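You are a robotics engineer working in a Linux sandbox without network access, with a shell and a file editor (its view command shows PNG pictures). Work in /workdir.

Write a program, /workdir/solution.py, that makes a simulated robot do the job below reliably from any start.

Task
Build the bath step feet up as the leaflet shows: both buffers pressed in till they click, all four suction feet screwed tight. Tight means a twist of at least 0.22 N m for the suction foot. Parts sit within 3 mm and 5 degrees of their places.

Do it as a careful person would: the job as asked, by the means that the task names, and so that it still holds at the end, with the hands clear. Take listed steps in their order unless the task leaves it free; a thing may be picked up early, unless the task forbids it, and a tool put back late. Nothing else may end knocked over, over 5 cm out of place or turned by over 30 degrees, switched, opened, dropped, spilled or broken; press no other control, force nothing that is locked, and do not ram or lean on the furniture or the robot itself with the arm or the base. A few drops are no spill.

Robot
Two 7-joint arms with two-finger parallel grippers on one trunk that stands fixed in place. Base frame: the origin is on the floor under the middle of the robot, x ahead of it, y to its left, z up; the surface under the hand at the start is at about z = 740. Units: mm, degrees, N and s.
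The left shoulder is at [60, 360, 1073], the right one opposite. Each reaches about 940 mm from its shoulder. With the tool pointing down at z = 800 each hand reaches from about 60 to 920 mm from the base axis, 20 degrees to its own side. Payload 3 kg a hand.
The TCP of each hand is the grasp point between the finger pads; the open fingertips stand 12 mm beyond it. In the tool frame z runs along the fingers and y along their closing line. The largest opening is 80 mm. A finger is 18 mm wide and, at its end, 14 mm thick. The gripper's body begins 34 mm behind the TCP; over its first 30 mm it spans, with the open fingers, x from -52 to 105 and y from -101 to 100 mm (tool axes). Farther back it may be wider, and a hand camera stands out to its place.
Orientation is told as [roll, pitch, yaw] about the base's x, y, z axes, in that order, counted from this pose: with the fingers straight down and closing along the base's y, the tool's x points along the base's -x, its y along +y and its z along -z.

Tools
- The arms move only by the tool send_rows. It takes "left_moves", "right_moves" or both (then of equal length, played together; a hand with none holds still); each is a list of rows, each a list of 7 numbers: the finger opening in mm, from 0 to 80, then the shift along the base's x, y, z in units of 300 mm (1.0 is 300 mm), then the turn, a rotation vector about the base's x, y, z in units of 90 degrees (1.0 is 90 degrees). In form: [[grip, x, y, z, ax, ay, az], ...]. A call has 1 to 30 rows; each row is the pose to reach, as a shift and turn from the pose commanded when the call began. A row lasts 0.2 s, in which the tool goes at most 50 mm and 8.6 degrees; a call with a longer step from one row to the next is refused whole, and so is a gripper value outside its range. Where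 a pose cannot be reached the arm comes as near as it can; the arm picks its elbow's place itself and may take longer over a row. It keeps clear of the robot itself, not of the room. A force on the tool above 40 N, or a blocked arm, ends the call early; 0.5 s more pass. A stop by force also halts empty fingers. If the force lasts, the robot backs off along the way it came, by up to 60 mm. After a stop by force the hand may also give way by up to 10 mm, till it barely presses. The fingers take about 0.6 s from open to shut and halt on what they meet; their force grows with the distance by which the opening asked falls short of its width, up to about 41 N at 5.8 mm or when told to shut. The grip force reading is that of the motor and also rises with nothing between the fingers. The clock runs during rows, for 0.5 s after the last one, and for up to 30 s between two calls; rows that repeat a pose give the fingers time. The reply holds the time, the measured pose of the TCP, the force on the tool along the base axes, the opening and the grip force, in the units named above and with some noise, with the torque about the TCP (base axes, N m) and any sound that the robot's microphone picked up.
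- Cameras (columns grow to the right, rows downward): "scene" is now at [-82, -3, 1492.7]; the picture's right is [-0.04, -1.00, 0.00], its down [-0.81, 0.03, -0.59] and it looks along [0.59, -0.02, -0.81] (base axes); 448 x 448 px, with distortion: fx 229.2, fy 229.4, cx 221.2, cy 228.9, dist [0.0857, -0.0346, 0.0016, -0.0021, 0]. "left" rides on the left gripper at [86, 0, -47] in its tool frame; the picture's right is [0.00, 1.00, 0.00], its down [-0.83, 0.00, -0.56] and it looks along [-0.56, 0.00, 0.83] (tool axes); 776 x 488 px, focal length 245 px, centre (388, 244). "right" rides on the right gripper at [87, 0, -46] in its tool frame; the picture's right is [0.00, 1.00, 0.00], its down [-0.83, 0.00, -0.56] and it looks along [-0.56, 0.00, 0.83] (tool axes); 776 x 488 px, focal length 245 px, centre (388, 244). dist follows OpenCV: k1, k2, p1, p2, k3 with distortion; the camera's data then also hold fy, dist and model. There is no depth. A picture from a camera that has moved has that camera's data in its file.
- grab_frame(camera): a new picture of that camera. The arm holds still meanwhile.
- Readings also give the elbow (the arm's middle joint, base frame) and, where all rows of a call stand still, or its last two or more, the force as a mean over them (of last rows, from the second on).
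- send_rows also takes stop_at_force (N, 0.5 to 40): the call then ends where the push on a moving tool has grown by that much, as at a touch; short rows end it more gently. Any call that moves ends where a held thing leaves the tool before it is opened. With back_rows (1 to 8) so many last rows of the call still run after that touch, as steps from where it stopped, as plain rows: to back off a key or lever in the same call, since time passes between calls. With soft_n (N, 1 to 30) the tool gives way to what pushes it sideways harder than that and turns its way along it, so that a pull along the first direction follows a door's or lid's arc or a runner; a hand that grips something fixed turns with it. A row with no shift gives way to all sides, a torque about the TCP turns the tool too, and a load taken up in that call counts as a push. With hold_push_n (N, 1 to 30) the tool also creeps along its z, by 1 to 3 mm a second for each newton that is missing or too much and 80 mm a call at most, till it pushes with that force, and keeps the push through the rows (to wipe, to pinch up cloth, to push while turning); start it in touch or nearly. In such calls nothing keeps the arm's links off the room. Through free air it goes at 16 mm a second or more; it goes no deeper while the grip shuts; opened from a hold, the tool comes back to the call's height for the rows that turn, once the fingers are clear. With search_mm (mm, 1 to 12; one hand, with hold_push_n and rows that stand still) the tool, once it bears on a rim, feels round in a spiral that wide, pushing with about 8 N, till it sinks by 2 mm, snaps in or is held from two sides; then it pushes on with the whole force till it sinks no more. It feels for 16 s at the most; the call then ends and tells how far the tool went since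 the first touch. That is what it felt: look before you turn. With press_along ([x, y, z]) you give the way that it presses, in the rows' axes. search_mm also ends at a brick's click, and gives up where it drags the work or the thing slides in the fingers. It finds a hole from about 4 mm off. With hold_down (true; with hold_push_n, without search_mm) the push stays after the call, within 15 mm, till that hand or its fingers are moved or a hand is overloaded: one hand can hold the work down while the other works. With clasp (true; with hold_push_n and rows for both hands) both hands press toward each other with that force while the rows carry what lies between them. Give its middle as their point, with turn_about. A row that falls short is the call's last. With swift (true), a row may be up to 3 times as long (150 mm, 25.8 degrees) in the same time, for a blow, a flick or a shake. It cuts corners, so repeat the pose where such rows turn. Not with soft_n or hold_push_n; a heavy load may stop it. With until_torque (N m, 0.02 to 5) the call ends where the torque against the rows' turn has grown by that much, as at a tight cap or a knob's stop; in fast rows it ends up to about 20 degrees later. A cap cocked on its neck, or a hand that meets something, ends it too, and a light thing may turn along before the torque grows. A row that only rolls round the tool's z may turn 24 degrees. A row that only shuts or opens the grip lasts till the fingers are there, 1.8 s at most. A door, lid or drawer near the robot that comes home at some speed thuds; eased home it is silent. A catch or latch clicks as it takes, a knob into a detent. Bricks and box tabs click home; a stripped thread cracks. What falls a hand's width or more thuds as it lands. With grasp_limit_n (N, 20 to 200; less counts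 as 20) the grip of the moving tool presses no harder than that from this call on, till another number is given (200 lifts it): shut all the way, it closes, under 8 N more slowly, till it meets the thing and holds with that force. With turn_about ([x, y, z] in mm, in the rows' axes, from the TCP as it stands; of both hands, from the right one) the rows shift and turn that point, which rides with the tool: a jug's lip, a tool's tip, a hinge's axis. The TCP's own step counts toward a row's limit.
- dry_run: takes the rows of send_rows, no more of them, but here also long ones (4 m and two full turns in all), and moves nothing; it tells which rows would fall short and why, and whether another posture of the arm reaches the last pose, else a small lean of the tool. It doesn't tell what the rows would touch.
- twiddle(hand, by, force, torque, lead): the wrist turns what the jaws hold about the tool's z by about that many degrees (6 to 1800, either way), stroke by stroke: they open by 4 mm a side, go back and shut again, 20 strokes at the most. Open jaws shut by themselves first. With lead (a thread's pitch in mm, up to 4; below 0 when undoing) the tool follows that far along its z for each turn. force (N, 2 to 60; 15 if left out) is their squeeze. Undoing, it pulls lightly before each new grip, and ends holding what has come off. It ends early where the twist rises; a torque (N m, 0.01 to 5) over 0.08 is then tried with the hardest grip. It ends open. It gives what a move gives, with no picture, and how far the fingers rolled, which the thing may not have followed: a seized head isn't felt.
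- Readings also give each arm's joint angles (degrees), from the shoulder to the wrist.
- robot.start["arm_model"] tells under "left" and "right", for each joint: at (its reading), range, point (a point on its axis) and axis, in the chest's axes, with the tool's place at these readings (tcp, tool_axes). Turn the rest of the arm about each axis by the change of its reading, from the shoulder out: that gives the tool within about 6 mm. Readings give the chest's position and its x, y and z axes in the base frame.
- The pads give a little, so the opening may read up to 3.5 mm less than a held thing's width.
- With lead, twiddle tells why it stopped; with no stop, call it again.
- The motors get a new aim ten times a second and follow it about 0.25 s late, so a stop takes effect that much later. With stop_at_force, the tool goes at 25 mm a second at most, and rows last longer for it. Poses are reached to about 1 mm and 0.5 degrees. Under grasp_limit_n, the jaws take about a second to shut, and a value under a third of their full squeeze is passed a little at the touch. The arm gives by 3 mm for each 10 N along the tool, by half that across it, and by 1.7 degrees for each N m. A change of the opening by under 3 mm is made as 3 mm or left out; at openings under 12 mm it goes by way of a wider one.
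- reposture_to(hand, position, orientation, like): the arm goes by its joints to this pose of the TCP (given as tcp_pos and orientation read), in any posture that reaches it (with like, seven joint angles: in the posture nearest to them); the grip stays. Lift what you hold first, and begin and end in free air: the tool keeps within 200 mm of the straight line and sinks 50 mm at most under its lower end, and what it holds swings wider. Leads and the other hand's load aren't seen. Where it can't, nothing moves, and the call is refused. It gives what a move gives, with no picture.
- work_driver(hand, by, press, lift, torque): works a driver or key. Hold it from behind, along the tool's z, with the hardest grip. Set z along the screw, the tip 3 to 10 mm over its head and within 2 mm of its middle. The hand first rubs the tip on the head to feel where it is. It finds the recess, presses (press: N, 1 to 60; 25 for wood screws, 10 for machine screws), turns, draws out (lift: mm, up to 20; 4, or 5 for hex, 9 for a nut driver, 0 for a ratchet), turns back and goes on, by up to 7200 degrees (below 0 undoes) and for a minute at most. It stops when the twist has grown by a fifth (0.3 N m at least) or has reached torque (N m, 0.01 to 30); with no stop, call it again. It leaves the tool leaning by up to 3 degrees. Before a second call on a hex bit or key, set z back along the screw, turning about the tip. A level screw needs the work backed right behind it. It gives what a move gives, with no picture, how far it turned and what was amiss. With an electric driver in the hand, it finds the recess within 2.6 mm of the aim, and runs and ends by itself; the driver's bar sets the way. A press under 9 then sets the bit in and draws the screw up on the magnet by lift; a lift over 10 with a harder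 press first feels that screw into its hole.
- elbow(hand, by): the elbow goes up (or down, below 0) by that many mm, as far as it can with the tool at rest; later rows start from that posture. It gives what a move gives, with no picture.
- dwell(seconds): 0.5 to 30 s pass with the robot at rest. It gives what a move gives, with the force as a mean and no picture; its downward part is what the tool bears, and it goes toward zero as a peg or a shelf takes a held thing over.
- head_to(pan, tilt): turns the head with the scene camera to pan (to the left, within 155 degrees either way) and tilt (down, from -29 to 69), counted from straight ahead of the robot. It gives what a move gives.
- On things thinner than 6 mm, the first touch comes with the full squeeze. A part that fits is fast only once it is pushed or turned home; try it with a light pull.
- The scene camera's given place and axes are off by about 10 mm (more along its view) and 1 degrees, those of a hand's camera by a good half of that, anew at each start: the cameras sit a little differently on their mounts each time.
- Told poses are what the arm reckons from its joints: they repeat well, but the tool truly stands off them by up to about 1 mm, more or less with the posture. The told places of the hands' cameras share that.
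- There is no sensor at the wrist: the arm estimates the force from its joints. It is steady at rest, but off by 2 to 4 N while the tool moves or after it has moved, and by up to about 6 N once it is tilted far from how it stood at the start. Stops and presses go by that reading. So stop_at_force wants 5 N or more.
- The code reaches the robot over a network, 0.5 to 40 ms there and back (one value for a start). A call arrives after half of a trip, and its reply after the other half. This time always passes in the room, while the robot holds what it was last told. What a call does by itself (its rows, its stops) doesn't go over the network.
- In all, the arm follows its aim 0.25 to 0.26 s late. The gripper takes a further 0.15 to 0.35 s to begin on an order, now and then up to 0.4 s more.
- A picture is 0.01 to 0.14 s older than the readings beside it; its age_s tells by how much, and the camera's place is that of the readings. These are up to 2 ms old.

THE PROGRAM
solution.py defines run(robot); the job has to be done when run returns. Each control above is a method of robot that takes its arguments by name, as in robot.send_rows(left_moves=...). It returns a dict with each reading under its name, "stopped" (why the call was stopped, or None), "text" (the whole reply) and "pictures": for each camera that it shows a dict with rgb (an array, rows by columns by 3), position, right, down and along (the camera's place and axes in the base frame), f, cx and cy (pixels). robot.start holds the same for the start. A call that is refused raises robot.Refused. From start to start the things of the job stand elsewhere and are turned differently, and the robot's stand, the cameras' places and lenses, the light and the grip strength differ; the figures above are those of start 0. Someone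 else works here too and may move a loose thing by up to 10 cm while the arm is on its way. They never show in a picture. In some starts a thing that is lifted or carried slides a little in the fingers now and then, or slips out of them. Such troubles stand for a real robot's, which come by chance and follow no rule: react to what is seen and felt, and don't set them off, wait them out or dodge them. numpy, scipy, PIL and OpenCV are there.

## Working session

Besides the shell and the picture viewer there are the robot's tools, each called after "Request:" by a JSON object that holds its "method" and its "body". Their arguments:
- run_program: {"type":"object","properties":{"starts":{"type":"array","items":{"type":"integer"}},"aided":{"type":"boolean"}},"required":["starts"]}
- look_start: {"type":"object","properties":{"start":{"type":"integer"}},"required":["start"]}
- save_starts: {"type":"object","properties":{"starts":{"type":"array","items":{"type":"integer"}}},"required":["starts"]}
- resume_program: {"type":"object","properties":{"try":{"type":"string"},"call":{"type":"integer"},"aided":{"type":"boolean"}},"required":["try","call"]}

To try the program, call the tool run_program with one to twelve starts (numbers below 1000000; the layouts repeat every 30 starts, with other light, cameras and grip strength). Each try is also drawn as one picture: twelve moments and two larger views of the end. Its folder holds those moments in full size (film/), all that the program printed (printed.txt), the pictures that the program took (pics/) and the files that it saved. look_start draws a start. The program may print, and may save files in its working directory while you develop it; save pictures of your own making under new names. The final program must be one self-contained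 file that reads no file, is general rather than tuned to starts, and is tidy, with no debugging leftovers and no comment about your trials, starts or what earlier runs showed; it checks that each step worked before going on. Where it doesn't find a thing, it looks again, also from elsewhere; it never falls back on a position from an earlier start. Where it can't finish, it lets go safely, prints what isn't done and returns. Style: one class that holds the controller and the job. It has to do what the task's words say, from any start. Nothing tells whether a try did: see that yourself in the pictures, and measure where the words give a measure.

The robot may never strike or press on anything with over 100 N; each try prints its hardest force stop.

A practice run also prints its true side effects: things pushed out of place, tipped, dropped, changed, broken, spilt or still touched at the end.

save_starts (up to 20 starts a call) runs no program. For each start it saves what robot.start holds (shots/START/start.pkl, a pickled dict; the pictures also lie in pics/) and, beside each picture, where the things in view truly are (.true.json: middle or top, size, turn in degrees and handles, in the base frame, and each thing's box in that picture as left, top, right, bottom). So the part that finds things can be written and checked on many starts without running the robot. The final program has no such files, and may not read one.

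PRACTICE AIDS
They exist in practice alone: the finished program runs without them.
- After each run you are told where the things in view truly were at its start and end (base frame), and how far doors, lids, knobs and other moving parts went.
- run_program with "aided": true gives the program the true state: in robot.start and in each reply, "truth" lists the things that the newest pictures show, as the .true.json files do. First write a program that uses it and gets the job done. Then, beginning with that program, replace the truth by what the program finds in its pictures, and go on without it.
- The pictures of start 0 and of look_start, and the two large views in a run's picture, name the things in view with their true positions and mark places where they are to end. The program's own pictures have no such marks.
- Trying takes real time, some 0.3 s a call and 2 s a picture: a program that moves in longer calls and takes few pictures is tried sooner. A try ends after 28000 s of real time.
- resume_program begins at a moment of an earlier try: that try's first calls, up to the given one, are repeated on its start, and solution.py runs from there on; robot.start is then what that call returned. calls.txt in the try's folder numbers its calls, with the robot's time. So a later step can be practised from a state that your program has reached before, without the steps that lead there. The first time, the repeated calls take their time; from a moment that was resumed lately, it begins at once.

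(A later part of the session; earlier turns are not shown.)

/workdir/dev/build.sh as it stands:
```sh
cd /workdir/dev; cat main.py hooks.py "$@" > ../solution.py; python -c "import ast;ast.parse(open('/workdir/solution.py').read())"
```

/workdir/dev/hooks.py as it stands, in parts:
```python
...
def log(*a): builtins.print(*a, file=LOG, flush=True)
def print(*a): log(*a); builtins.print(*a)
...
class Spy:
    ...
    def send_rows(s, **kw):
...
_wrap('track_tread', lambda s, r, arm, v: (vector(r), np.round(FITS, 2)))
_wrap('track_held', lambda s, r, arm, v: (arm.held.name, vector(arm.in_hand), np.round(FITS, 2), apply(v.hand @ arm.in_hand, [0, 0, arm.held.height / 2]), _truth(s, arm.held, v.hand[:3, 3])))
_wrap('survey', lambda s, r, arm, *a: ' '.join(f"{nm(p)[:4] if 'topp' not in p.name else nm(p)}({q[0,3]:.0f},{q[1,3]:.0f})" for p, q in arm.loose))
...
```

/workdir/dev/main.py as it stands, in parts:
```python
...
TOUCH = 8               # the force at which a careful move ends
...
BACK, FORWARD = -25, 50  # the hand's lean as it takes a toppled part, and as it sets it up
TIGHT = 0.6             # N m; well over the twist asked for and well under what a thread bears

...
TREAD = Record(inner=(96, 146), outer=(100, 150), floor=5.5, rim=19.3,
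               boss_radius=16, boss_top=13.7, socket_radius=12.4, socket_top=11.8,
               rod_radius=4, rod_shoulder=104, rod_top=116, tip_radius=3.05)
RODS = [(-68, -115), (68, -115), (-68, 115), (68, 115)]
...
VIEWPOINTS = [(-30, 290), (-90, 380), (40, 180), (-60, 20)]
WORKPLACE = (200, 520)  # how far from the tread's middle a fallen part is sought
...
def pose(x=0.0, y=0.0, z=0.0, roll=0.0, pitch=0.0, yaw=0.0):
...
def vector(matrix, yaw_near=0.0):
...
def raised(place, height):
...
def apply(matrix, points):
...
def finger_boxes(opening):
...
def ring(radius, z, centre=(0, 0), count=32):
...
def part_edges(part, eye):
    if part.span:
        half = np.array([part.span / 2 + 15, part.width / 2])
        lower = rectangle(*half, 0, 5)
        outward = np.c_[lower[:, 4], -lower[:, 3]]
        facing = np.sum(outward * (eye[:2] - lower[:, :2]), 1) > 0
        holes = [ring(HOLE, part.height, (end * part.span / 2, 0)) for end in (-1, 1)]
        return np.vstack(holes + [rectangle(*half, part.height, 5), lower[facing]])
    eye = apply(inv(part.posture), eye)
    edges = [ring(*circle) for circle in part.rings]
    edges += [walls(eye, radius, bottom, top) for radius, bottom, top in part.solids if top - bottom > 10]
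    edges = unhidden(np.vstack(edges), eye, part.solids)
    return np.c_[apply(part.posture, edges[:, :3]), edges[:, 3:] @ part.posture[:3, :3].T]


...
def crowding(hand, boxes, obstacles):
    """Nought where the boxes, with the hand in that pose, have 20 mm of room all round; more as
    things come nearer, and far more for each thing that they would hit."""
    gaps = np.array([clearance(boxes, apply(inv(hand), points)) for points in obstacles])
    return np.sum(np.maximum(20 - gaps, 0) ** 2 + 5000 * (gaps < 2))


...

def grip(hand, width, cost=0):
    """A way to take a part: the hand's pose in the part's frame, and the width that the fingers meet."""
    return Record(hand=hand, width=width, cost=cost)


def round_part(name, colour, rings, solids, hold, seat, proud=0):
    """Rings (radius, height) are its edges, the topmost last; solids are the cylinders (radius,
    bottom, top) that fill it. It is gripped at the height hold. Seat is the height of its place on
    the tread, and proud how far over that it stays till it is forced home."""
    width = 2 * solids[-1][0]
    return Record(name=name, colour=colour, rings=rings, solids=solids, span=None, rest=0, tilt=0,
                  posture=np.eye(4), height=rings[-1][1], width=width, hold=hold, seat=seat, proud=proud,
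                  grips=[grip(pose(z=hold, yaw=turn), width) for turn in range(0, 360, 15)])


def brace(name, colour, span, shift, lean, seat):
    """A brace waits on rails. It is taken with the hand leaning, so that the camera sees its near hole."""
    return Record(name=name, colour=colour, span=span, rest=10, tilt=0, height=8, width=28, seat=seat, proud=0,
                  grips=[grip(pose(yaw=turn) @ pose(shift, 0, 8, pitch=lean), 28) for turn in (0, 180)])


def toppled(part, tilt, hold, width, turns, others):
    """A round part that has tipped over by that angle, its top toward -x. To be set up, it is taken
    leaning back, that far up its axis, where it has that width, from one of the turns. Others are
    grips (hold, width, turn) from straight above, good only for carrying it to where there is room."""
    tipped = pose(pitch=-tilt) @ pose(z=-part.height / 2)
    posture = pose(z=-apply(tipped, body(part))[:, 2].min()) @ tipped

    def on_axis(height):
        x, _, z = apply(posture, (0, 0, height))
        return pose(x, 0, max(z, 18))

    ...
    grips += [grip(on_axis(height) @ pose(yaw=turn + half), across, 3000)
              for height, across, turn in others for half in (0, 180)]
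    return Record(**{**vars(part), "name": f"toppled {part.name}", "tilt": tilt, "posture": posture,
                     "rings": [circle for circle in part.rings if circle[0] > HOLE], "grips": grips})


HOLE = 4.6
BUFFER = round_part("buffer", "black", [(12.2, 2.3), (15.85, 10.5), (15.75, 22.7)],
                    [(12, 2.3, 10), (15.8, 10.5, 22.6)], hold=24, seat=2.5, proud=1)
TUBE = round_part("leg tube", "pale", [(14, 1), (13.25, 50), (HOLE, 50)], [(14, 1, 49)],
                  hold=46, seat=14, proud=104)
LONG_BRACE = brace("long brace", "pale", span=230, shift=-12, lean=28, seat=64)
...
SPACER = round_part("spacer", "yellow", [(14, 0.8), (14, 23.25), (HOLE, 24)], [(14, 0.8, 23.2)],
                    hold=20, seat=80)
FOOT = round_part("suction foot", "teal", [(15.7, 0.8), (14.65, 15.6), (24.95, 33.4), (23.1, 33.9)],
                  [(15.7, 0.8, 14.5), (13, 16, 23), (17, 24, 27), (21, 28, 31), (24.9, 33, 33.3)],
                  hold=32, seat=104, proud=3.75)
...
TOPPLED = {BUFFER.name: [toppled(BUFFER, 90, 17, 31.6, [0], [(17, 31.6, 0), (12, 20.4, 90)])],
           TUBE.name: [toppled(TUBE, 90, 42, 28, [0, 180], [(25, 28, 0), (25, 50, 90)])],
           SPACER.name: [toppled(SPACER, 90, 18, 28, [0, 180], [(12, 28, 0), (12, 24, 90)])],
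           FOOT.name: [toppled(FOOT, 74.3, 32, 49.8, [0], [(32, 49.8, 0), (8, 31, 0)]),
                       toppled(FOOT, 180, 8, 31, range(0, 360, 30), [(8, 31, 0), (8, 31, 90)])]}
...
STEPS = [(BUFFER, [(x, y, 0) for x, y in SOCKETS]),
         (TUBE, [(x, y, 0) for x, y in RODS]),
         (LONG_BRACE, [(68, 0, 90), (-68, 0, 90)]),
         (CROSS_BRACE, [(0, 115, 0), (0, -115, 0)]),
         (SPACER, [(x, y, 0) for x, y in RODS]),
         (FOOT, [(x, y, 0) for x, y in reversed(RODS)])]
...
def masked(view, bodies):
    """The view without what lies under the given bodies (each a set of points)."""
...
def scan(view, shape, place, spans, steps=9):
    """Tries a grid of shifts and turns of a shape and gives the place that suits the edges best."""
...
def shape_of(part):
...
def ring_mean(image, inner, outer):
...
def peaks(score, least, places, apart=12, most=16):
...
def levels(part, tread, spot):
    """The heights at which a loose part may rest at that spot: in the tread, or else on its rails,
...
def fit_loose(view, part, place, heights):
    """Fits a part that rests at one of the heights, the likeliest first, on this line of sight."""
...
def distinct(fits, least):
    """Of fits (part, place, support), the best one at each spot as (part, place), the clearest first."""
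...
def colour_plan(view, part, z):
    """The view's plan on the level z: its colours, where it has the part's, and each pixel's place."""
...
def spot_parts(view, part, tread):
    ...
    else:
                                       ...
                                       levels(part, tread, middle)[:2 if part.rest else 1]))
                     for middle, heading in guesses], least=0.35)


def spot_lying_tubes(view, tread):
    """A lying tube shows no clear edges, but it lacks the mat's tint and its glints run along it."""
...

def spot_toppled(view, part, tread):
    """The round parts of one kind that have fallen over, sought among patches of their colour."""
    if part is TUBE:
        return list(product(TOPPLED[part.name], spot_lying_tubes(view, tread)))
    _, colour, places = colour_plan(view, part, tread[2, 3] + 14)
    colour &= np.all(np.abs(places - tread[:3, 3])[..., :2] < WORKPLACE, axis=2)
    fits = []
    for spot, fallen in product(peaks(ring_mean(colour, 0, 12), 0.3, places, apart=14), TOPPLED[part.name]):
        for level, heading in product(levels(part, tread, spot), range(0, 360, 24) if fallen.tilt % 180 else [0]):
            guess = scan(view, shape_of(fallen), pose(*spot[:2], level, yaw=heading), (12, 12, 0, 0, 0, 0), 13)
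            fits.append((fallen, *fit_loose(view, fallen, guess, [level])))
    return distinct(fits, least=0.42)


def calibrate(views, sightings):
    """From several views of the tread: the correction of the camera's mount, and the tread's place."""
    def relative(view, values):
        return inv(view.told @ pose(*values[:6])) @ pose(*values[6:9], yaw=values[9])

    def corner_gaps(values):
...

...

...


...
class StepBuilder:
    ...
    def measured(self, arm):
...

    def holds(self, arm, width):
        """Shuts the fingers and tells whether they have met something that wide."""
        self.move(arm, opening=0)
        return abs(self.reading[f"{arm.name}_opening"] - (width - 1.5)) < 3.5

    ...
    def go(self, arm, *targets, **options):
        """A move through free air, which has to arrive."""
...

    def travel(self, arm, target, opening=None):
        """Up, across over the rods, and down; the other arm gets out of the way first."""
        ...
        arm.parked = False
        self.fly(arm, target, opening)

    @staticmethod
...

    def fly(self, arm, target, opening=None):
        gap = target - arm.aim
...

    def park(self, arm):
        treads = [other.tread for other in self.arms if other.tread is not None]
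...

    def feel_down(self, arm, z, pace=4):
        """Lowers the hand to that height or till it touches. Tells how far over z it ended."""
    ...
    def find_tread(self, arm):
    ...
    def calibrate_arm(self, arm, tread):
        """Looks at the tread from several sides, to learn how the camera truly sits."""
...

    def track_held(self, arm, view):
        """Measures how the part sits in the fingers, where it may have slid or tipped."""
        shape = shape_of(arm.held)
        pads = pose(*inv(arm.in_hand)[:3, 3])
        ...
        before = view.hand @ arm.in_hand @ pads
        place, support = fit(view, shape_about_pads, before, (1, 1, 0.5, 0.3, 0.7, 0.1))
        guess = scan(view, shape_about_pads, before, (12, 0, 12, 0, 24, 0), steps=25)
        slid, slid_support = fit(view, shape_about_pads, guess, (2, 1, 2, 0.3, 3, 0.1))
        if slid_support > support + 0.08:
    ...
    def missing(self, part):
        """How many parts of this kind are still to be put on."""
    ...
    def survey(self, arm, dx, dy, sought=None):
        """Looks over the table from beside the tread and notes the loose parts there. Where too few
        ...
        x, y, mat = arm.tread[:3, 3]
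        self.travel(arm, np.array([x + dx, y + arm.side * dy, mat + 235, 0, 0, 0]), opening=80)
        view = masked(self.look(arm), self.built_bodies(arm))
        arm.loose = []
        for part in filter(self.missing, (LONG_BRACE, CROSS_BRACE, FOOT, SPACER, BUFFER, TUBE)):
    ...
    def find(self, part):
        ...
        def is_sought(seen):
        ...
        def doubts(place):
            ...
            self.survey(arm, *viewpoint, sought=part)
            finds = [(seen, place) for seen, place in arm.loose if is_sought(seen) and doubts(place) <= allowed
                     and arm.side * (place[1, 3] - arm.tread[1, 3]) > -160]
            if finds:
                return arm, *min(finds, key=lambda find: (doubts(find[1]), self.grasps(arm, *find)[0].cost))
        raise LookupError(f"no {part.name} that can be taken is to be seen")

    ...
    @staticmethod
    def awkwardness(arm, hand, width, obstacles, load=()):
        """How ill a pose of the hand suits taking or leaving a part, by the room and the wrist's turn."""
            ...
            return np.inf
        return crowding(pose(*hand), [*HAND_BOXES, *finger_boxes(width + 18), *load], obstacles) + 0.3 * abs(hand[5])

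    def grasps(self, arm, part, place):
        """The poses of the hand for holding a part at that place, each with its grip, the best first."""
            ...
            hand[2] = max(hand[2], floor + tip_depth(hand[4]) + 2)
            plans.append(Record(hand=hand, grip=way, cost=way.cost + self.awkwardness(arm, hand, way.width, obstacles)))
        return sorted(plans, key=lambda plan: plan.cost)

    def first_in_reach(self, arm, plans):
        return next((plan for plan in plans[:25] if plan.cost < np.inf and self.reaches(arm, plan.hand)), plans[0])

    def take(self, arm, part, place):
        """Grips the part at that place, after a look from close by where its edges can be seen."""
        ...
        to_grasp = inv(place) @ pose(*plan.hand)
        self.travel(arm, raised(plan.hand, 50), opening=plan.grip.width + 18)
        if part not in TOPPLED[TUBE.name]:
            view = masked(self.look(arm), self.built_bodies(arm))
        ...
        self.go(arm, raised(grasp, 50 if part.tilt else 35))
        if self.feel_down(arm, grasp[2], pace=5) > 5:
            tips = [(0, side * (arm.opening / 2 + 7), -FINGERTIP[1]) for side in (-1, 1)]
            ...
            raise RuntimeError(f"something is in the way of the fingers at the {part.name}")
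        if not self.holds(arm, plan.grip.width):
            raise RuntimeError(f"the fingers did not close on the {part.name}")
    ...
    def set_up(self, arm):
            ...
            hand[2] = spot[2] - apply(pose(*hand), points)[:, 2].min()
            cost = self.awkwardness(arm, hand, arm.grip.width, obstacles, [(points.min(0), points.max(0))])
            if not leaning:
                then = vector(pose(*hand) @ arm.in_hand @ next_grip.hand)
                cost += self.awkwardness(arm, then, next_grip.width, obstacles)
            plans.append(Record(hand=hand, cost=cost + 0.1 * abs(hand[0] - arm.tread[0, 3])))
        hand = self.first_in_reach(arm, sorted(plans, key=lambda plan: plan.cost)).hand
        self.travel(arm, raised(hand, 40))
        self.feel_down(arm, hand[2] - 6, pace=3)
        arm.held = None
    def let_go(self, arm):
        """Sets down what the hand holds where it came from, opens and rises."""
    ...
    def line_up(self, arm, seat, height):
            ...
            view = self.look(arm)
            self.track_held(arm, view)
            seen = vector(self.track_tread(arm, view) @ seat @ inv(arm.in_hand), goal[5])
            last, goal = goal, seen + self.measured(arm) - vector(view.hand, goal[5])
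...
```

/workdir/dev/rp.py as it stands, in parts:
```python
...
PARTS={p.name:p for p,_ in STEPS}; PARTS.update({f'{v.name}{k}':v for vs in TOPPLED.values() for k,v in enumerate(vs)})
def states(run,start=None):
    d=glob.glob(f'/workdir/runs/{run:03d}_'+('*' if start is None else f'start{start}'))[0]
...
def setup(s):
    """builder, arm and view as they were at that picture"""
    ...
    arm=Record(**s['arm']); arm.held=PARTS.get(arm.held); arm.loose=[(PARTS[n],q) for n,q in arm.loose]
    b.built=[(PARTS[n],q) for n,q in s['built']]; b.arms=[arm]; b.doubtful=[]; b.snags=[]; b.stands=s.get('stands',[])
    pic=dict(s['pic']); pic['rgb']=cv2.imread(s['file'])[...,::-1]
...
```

```bash
cd /workdir/dev; cp main.py main_022.py; cat > ed4.py <<'EOF'
s=open('main_022.py').read()
def rep(a,b,n=1):
    global s
    assert s.count(a)==n,(s.count(a),a)
    s=s.replace(a,b)
def cut(a,b):
    global s
    i=s.index(a); j=s.index(b,i); out=s[i:j]; s=s[:i]+s[j:]; return out
rep('''TIGHT = 0.6 ''','''HIT = 5000              # the cost of a pose in which the hand would hit something
TIGHT = 0.6 ''')
rep('+ 5000 * (gaps < 2))','+ HIT * (gaps < 2))')
rep('''def grip(hand, width, cost=0):
    """A way to take a part: the hand's pose in the part's frame, and the width that the fingers meet."""
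    return Record(hand=hand, width=width, cost=cost)
''','''def grip(hand, width, cost=0, slack=0):
    """A way to take a part: the hand's pose in the part's frame, and the width that the fingers meet."""
    return Record(hand=hand, width=width, cost=cost, slack=slack, opening=width + slack + 18)
''')
rep('''    return Record(name=name, colour=colour, rings=rings, solids=solids, span=None, rest=0, tilt=0,
''','''    return Record(name=name, colour=colour, rings=rings, solids=solids, span=None, rest=0, tilt=0, blind=False,
''')
rep('''    return Record(name=name, colour=colour, span=span, rest=10, tilt=0, height=8, width=28, seat=seat, proud=0,
''','''    return Record(name=name, colour=colour, span=span, rest=10, tilt=0, blind=False,
                  height=8, width=28, seat=seat, proud=0,
''')
rep('''def toppled(part, tilt, hold, width, turns, others):''','''def toppled(part, tilt, hold, width, turns, others, blind=False):''')
rep('''good only for carrying it to where there is room."""''','''good only for carrying it to where there is room.
    A blind one has no edges to be measured by."""''')
rep('''"tilt": tilt, "posture": posture,
''','''"tilt": tilt, "posture": posture, "blind": blind,
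''')
rep('''HOLE = 4.6
''','''def askew(part):
    """A round part in no known posture, as when it leans on something. It is just carried into the open."""
    size = max(part.width, part.height)
    grips = [grip(pose(z=20, yaw=turn), (size + 24) / 2, 3500, slack=(size - 20) / 2) for turn in range(0, 360, 30)]
    return Record(**{**vars(part), "name": f"askew {part.name}", "tilt": 45, "blind": True, "grips": grips,
                     "solids": [(size / 2, 0, 40)]})


HOLE = 4.6
''')
rep('''[(25, 28, 0), (25, 50, 90)])],''','''[(25, 28, 0), (25, 50, 90)], blind=True)],''')
rep('''for middle, heading in guesses], least=0.35)''','''for middle, heading in guesses], least=0.52 if part is BUFFER else 0.35)''')
cut('def spot_toppled(','def calibrate(')
rep('def calibrate(','''def spot_toppled(view, part, tread):
    """The round parts of one kind that have fallen over, sought among patches of their colour."""
    if part is TUBE:
        return list(product(TOPPLED[part.name], spot_lying_tubes(view, tread)))
    _, colour, places = colour_plan(view, part, tread[2, 3] + 16)
    colour &= np.all(np.abs(places - tread[:3, 3])[..., :2] < WORKPLACE, axis=2)
    patches = ring_mean(colour, 0, 12) - 0.5 * ring_mean(colour, 22, 26) + 0.1 * ring_mean(colour, 0, 30)
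    found = []
    for spot in peaks(patches, 0.93 if part is BUFFER else 0.55, places, apart=25, most=4):
        heights, fits = levels(part, tread, spot), []
        for fallen, level in product(TOPPLED[part.name], heights):
            for heading in range(0, 360, 24) if fallen.tilt % 180 else [0]:
                guess = scan(view, shape_of(fallen), pose(*spot[:2], level, yaw=heading), (12, 12, 0, 0, 0, 0), 13)
                fits.append((fallen, *fit_loose(view, fallen, guess, [level])))
        found += distinct(fits, least=0.42)[:1] or [(askew(part), pose(*spot[:2], heights[0]))] * (part is not BUFFER)
    return found


def calibrate(''')
rep('''    def holds(self, arm, width):''','''    def holds(self, arm, width, slack=0):''')
rep('''(width - 1.5)) < 3.5''','''(width - 1.5)) < 3.5 + slack''')
rep('''    def travel(self, arm, target, opening=None):''','''    def travel(self, arm, target, **options):''')
rep('''        self.fly(arm, target, opening)
''','''        self.fly(arm, target, **options)
''')
cut('    def fly(self','    def park(')
rep('    def park(','''    def fly(self, arm, target, opening=None, wary=False):
        gap = target - arm.aim
        near = np.linalg.norm(gap[:2]) < 10 and np.linalg.norm(gap[3:]) < 5
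        over = [raised(place, max(self.level(arm) - place[2], 0)) for place in (arm.aim, target) if not near]
        if wary:
            self.go(arm, *over, opening=opening, rest=1)
            self.go(arm, target, pace=5, stop_at_force=1.5 * TOUCH)
        else:
            self.go(arm, *over, target, opening=opening, rest=1)

    def unwind(self, arm):
        """Over many moves the joints creep toward their ends; this takes the arm back to its first posture."""
        now, first = (readings[f"{arm.name}_joint angles"] for readings in (self.reading, self.robot.start))
        if abs(now[2] - first[2]) > 35:
            try:
                self.reading.update(self.robot.reposture_to(
                    hand=arm.name, position=arm.aim[:3].tolist(), orientation=arm.aim[3:].tolist(), like=first))
            except self.robot.Refused as refusal:
                print(f"The {arm.name} arm keeps its posture: {refusal}")

    def park(''')
rep('''mat + 235, 0, 0, 0]), opening=80)
''','''mat + 235, 0, 0, 0]), opening=80)
        self.unwind(arm)
''')
rep('''    def track_held(self, arm, view):
        """Measures how the part sits in the fingers, where it may have slid or tipped."""
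''','''    def track_held(self, arm, view, lengthwise=1):
        """Measures how the part sits in the fingers, where it may have slid or tipped; with
        lengthwise at 0, it is known not to have slid along its own x."""
''')
rep('before, (1, 1, 0.5, 0.3, 0.7, 0.1))','before, (lengthwise, 1, 0.5, 0.3, 0.7, 0.1))')
rep('before, (12, 0, 12, 0, 24, 0), steps=25)','before, (12 * lengthwise, 0, 12, 0, 24, 0), steps=25)')
rep('guess, (2, 1, 2, 0.3, 3, 0.1))','guess, (2 * lengthwise, 1, 2, 0.3, 3, 0.1))')
rep('''                self.track_held(arm, view)
                level =''','''                self.track_held(arm, masked(view, rods), lengthwise=0)
                level =''')
rep('''for end in (-1, 1)]
        for ledge''','''for end in (-1, 1)]
        rods = [apply(arm.tread, np.vstack([ring(TREAD.rod_radius + 1, height, rod)[:, :3]
                                            for height in (TREAD.floor, TREAD.rod_top)])) for rod in RODS]
        for ledge''')
rep('''            finds = [(seen, place) for seen, place in arm.loose if is_sought(seen) and doubts(place) <= allowed
                     and arm.side * (place[1, 3] - arm.tread[1, 3]) > -160]
            if finds:
                return arm, *min(finds, key=lambda find: (doubts(find[1]), self.grasps(arm, *find)[0].cost))
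''','''            finds = [Record(part=seen, place=place, doubts=doubts(place), cost=self.grasps(arm, seen, place)[0].cost)
                     for seen, place in arm.loose
                     if is_sought(seen) and arm.side * (place[1, 3] - arm.tread[1, 3]) > -160]
            for find in sorted(finds, key=lambda find: (find.doubts, find.cost)):
                if find.doubts <= allowed and find.cost < HIT:
                    return arm, find.part, find.place
''')
rep('def awkwardness(arm, hand, width, obstacles, load=()):','def awkwardness(arm, hand, opening, obstacles, load=()):')
rep('*finger_boxes(width + 18), *load]','*finger_boxes(opening), *load]')
rep('''            plans.append(Record(hand=hand, grip=way, cost=way.cost + self.awkwardness(arm, hand, way.width, obstacles)))
''','''            cost = way.cost + self.awkwardness(arm, hand, way.opening, obstacles)
            plans.append(Record(hand=hand, grip=way, cost=cost))
''')
rep('if plan.cost < np.inf and self.reaches','if plan.cost < HIT and self.reaches')
rep('''opening=plan.grip.width + 18)
        if part not in TOPPLED[TUBE.name]:''','''opening=plan.grip.opening, wary=part.tilt > 0)
        if not part.blind:''')
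rep('''        if self.feel_down(arm, grasp[2], pace=5) > 5:''','''        if self.feel_down(arm, grasp[2], pace=5) > 5 + plan.grip.slack:''')
rep('if not self.holds(arm, plan.grip.width):','if not self.holds(arm, plan.grip.width, plan.grip.slack):')
rep('arm.grip.width, obstacles','arm.grip.opening, obstacles')
rep('next_grip.width, obstacles','next_grip.opening, obstacles')
rep('''        self.travel(arm, raised(hand, 40))
''','''        self.travel(arm, raised(hand, 50))
''')
open('main.py','w').write(s)
EOF
python ed4.py && python -c "import main"
sed -i "s/_wrap('track_held', lambda s, r, arm, v:/_wrap('track_held', lambda s, r, arm, v, *a:/" hooks.py
python - <<'EOF'
import re
s=open('/workdir/dev/rp.py').read()
s=s.replace("b.stands=s.get('stands',[])","b.stands=s.get('stands',[]); b.unwind=lambda a:None")
s=s.replace("def states(","PARTS.update({'askew '+p.name:askew(p) for p,_ in STEPS if not p.span})\ndef states(")
open('/workdir/dev/rp.py','w').write(s)
EOF
cat > t29.py <<'EOF'
from rp import *
import main_022
# brace tracking on the rods, old against new
E=[]
for run,sts in ((20,(0,5,9)),(22,(38,41,42,44,47,48))):
  for st in sts:
    for n,s in states(run,st).items():
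        if not s['who'].startswith('start_brace') or (st==48 and 263<n<305): continue
        row=[]
        for new in (0,1):
            b,arm,v=setup(s); t=min([t for t in s['truth'] if t['name']==arm.held.name],key=lambda t:np.linalg.norm(t['centre']-v.hand[:3,3]))
            rods=[apply(arm.tread,np.vstack([ring(5,h,r)[:,:3] for h in (5.5,116)])) for r in RODS]
            try: b.track_held(arm,masked(v,rods),0) if new else b.track_held(arm,v)
            except RuntimeError: print('fail',st,n,new)
            P=v.hand@arm.in_hand; d=P[:3,:3].T@(apply(P,(0,0,4))-t['centre']); row+=[d[0],d[2],abs(vector(P)[4])-t['tilt']]
        E.append([st,n]+row)
E=np.array(E); print(len(E)); print('rms',np.sqrt((E[:,2:]**2).mean(0))); print('max',np.abs(E[:,2:]).max(0))
print(E[np.abs(E[:,6:]).max(1)>1.8])
EOF
python t29.py
cat > t30.py <<'EOF'
from rp import *
import main
# buffer supports in first surveys; toppled detection
rec=[]; d0=main.distinct
def spy(f,least): rec.append(sorted([round(x[2],2) for x in f if x[0] is BUFFER])[::-1][:3]); return d0(f,least)
main.distinct=spy; out=[]
for d in sorted(glob.glob('/workdir/runs/02[02]_*')):
    run,st=int(d.split('/')[-1][:3]),int(d.split('start')[1])
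    for n,s in states(run,st).items():
        if s['who'].startswith('survey') and s['arm']['name']=='right' and n<20 and abs(s['arm']['aim'][0]-530)<5:
            b,arm,v=setup(s); b.travel=lambda *a,**k:None; rec.clear(); b.survey(arm,0,0); out+=[r for r in rec if r]; break
print(out); main.distinct=d0
for run,st,kind in ((22,39,BUFFER),(22,43,BUFFER),(22,45,BUFFER),(22,44,FOOT),(22,38,SPACER),(22,38,FOOT),(22,41,SPACER),(22,41,FOOT),(22,42,FOOT),(22,47,FOOT)):
    seen=set()
    for n,s in states(run,st).items():
        if not s['who'].startswith('survey'): continue
        b,arm,v=setup(s); b.travel=lambda *a,**k:None
        T=[(t['centre'][:2],t['tilt']) for t in s['truth'] if t['name']==kind.name and 20<t['tilt']<170]
        key=(tuple(np.round(arm.aim[:2],-1)),str(T))
        if next(p for p,_ in STEPS if b.missing(p)) is not kind or key in seen or (n<38) or (kind is not BUFFER and not T and st!=44): continue
        seen.add(key); t=time.time(); b.survey(arm,0,0,sought=kind)
        print(st,n,arm.name[0],arm.aim[:2].round(),T,f'{time.time()-t:.0f}s',[(p.name[:9],*vector(q)[[0,1,2,5]].round()) for p,q in arm.loose if p.name.endswith(kind.name) and (p.tilt or kind is BUFFER)])
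EOF
python t30.py
```

```text
155
rms [1.56 1.04 0.41 0.84 1.01 0.41]
max [12.9   3.27  1.74  3.82  3.39  1.63]
[[  5.    39.    -0.24  -2.08   0.2   -0.27  -2.08   0.18]
 [  5.    52.    -0.83  -2.12   0.66  -0.69  -2.12   0.75]
 [  5.    74.    -1.15  -1.97   0.37  -0.97  -2.1    0.56]
 [  5.   186.    -0.66   1.95   0.02  -0.6    1.9    0.01]
 [  5.   199.    -1.12   2.37   0.1   -1.22   2.47   0.07]
 [  5.   202.    -0.55   2.13   0.14  -0.54   2.12   0.14]
 [  5.   205.    -0.63   2.24   0.17  -0.47   1.88   0.23]
 [ 38.   235.    -3.98  -2.17   0.07  -3.82  -2.15   0.1 ]
 [ 38.   259.     0.45  -2.16   0.29   0.47  -2.2    0.38]
 [ 38.   265.     0.71  -1.9    0.14  -0.06  -1.8    0.17]
 [ 38.   312.     0.49   3.27  -1.74   0.37   3.39  -1.63]]
[[0.72, 0.69, 0.28], [0.69, 0.66, 0.26], [0.7, 0.67, 0.25], [0.69, 0.67, 0.25], [0.69, 0.68, 0.22], [0.68, 0.68, 0.26], [0.72, 0.71, 0.31], [0.68, 0.66, 0.25], [0.68, 0.67, 0.26], [0.68, 0.66, 0.23], [0.69, 0.68, 0.29], [0.71, 0.7, 0.29], [0.7, 0.69, 0.24], [0.69, 0.69, 0.35], [0.69, 0.67, 0.25], [0.66, 0.66, 0.19], [0.69, 0.68, 0.25], [0.68, 0.66, 0.27], [0.66, 0.66, 0.25], [0.69, 0.69, 0.27]]
39 40 r [ 530. -335.] [] 2s [('buffer', 670.0, -251.0, 753.0, 0.0)]
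39 69 r [ 530. -335.] [] 2s []
39 97 l [530. 244.] [] 2s []
39 124 r [ 470. -425.] [] 2s [('toppled b', 671.0, -312.0, 753.0, 87.0)]
43 40 r [ 529. -335.] [] 2s [('buffer', 669.0, -250.0, 752.0, 0.0), ('toppled b', 679.0, -304.0, 740.0, 11.0)]
43 104 l [531. 245.] [] 2s []
43 153 r [ 469. -425.] [] 2s [('toppled b', 690.0, -301.0, 740.0, 20.0)]
43 173 l [471. 335.] [] 2s []
43 176 r [ 599. -225.] [] 2s [('buffer', 672.0, -307.0, 752.0, 0.0)]
43 209 l [601. 135.] [] 2s []
45 40 r [ 529. -335.] [] 2s [('buffer', 668.0, -250.0, 754.0, 0.0), ('toppled b', 669.0, -312.0, 754.0, 89.0)]
45 77 l [531. 246.] [] 2s []
45 111 r [ 469. -425.] [] 2s [('toppled b', 669.0, -311.0, 754.0, 89.0)]
45 134 l [471. 336.] [] 2s []
45 137 r [ 599. -225.] [] 2s [('toppled b', 669.0, -312.0, 754.0, 91.0)]
45 158 l [601. 136.] [] 2s []
44 380 r [ 531. -335.] [] 0s []
44 393 r [ 531. -335.] [([680.0, -369.0], 61)] 1s [('askew suc', 673.0, -370.0, 753.0, 0.0)]
44 442 r [ 531. -335.] [([680.0, -367.0], 60)] 1s [('askew suc', 673.0, -368.0, 753.0, 0.0)]
44 540 r [ 531. -334.] [([680.0, -367.0], 61)] 1s [('askew suc', 673.0, -367.0, 753.0, 0.0)]
44 543 l [531. 246.] [([680.0, -367.0], 61)] 0s []
44 546 r [ 471. -424.] [([680.0, -367.0], 61)] 2s [('askew suc', 714.0, -358.0, 753.0, 0.0), ('askew suc', 667.0, -372.0, 753.0, 0.0)]
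44 549 l [471. 336.] [([680.0, -367.0], 61)] 0s []
44 552 r [ 601. -224.] [([680.0, -367.0], 61)] 0s []
44 591 l [601. 136.] [([680.0, -367.0], 61)] 0s []
44 594 r [501. -64.] [([680.0, -367.0], 61)] 1s [('askew suc', 671.0, -362.0, 753.0, 0.0), ('askew suc', 706.0, -394.0, 753.0, 0.0)]
44 597 l [501. -24.] [([680.0, -367.0], 61)] 1s [('askew suc', 671.0, -357.0, 752.0, 0.0), ('askew suc', 706.0, -393.0, 752.0, 0.0)]
38 336 l [532. 244.] [([630.0, 225.0], 90)] 1s [('toppled s', 631.0, 225.0, 752.0, -131.0)]
38 396 r [ 531. -336.] [([630.0, 225.0], 90)] 1s []
38 399 l [472. 334.] [([630.0, 225.0], 90)] 1s [('toppled s', 642.0, 220.0, 740.0, -134.0)]
38 414 r [ 471. -426.] [([630.0, 225.0], 90)] 1s []
38 417 l [602. 134.] [([630.0, 225.0], 90)] 1s [('toppled s', 631.0, 226.0, 752.0, 45.0)]
38 459 r [ 531. -336.] [([589.0, -433.0], 74)] 1s [('askew suc', 588.0, -431.0, 753.0, 0.0)]
38 508 r [ 531. -337.] [([588.0, -433.0], 75)] 1s [('toppled s', 588.0, -433.0, 753.0, 78.0)]
41 368 l [532. 244.] [([631.0, 227.0], 90)] 1s [('toppled s', 640.0, 225.0, 740.0, -136.0)]
41 461 r [ 531. -335.] [([470.0, -419.0], 74)] 1s [('toppled s', 471.0, -418.0, 753.0, 166.0)]
41 559 r [ 531. -335.] [([470.0, -419.0], 74)] 1s [('toppled s', 471.0, -418.0, 753.0, 166.0)]
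41 619 r [ 531. -335.] [([512.0, -365.0], 73)] 1s [('toppled s', 512.0, -365.0, 753.0, -36.0)]
42 437 r [ 531. -336.] [([466.0, -418.0], 74)] 1s [('toppled s', 467.0, -418.0, 754.0, 166.0)]
42 595 r [ 531. -335.] [([501.0, -426.0], 75)] 1s [('toppled s', 501.0, -426.0, 754.0, 90.0)]
47 416 r [ 531. -335.] [([470.0, -415.0], 74)] 1s [('toppled s', 471.0, -415.0, 753.0, 180.0)]
47 563 r [ 531. -335.] [([470.0, -415.0], 74)] 1s [('toppled s', 471.0, -415.0, 753.0, 180.0)]
```

```bash
cd /workdir/dev; python - <<'EOF'
s=open('main.py').read()
def rep(a,b,n=1):
    global s
    assert s.count(a)==n,(s.count(a),a)
    s=s.replace(a,b)
rep('''                fits.append((fallen, *fit_loose(view, fallen, guess, [level])))
''','''                place, support = fit_loose(view, fallen, guess, [level])
                fits.append((fallen, place, support - 0.12 * (level != heights[0])))
''')
rep('places, apart=25, most=4):','places, apart=30, most=4):')
open('main.py','w').write(s)
EOF
cat > x4.py <<'EOF'

def job(b):
    rng = np.random.default_rng(int(abs(sum(b.robot.start['left_tcp_pos'])) * 10))
    tread = b.find_tread(b.arms[1]); arm = b.arms[1]
    b.calibrate_arm(arm, tread)
    def views():
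        b.survey(arm, *VIEWPOINTS[3]); b.survey(arm, *VIEWPOINTS[0])
    views(); first = list(arm.loose); out = []
    jobs = [(TUBE, p) for p in STEPS[1][1]] + [(LONG_BRACE, p) for p in STEPS[2][1]]
    for j, (part, (x, y, yaw)) in enumerate(jobs):
        try:
            mine = [q for p, q in arm.loose if p is part and any(np.linalg.norm((q - o)[:2, 3]) < 6 for _, o in first)]
            if not mine: continue
            b.take(arm, part, min(mine, key=lambda q: b.grasps(arm, part, q)[0].cost))
            seat = pose(x, y, part.seat, yaw=yaw)
            grasp = b.grasps(arm, part, arm.tread @ seat)[0].hand
            target = raised(grasp, b.level(arm) - grasp[2]); path = [arm.aim]
            for t in (raised(arm.aim, b.level(arm) - arm.aim[2]), target):
                gap = t - path[-1]; n = np.ceil(max(np.linalg.norm(gap[:3]) / 45, np.linalg.norm(gap[3:]) / 8))
                path += list(np.linspace(path[-1], t, int(n) + 1)[1:])
            r = int(rng.choice([4, 5, 6, 7, 9] if part is TUBE else [2, 3, 3, 4, 6, 8])); path = (path[1:] + path[-1:] * 3)[:r + 2]
            rows = [b.row(arm, p) for p in path]
            for row in rows[r - 1:]: row[0] = 45.0
            before = [t['centre'] for t in b.robot.truth or []]; arm.held = None
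            b.reading.update(b.robot.send_rows(left_moves=rows)); arm.aim = b.measured(arm); arm.opening = 45
            b.go(arm, raised(arm.aim, 45)); views()
            out.append(f"{part.name[:3]}{r}:" + ' '.join(f"{t['name'][:3]}({t['centre'][0]:.0f},{t['centre'][1]:.0f},{t['centre'][2]:.0f})/{t['tilt']}" for t in b.robot.truth if not any(np.linalg.norm(np.subtract(t['centre'], o)) < 4 for o in before)))
        except RuntimeError as e: out.append(str(e)); b.let_go(arm); views()
    print(' | '.join(out))
    for vp in VIEWPOINTS[1:3]: b.survey(arm, *vp)
    first = b.robot.start['left_joint angles']; b.reading['left_joint angles'] = [0, 0, 99]; t = b.reading['clock']; b.unwind(arm)
    log('unwind', first, b.reading['left_joint angles'], b.reading['clock'] - t, b.measured(arm) - arm.aim, b.reading['text'])
    b.survey(arm, *VIEWPOINTS[0])
EOF
sh build.sh x4.py
```

```text
(no output)
```

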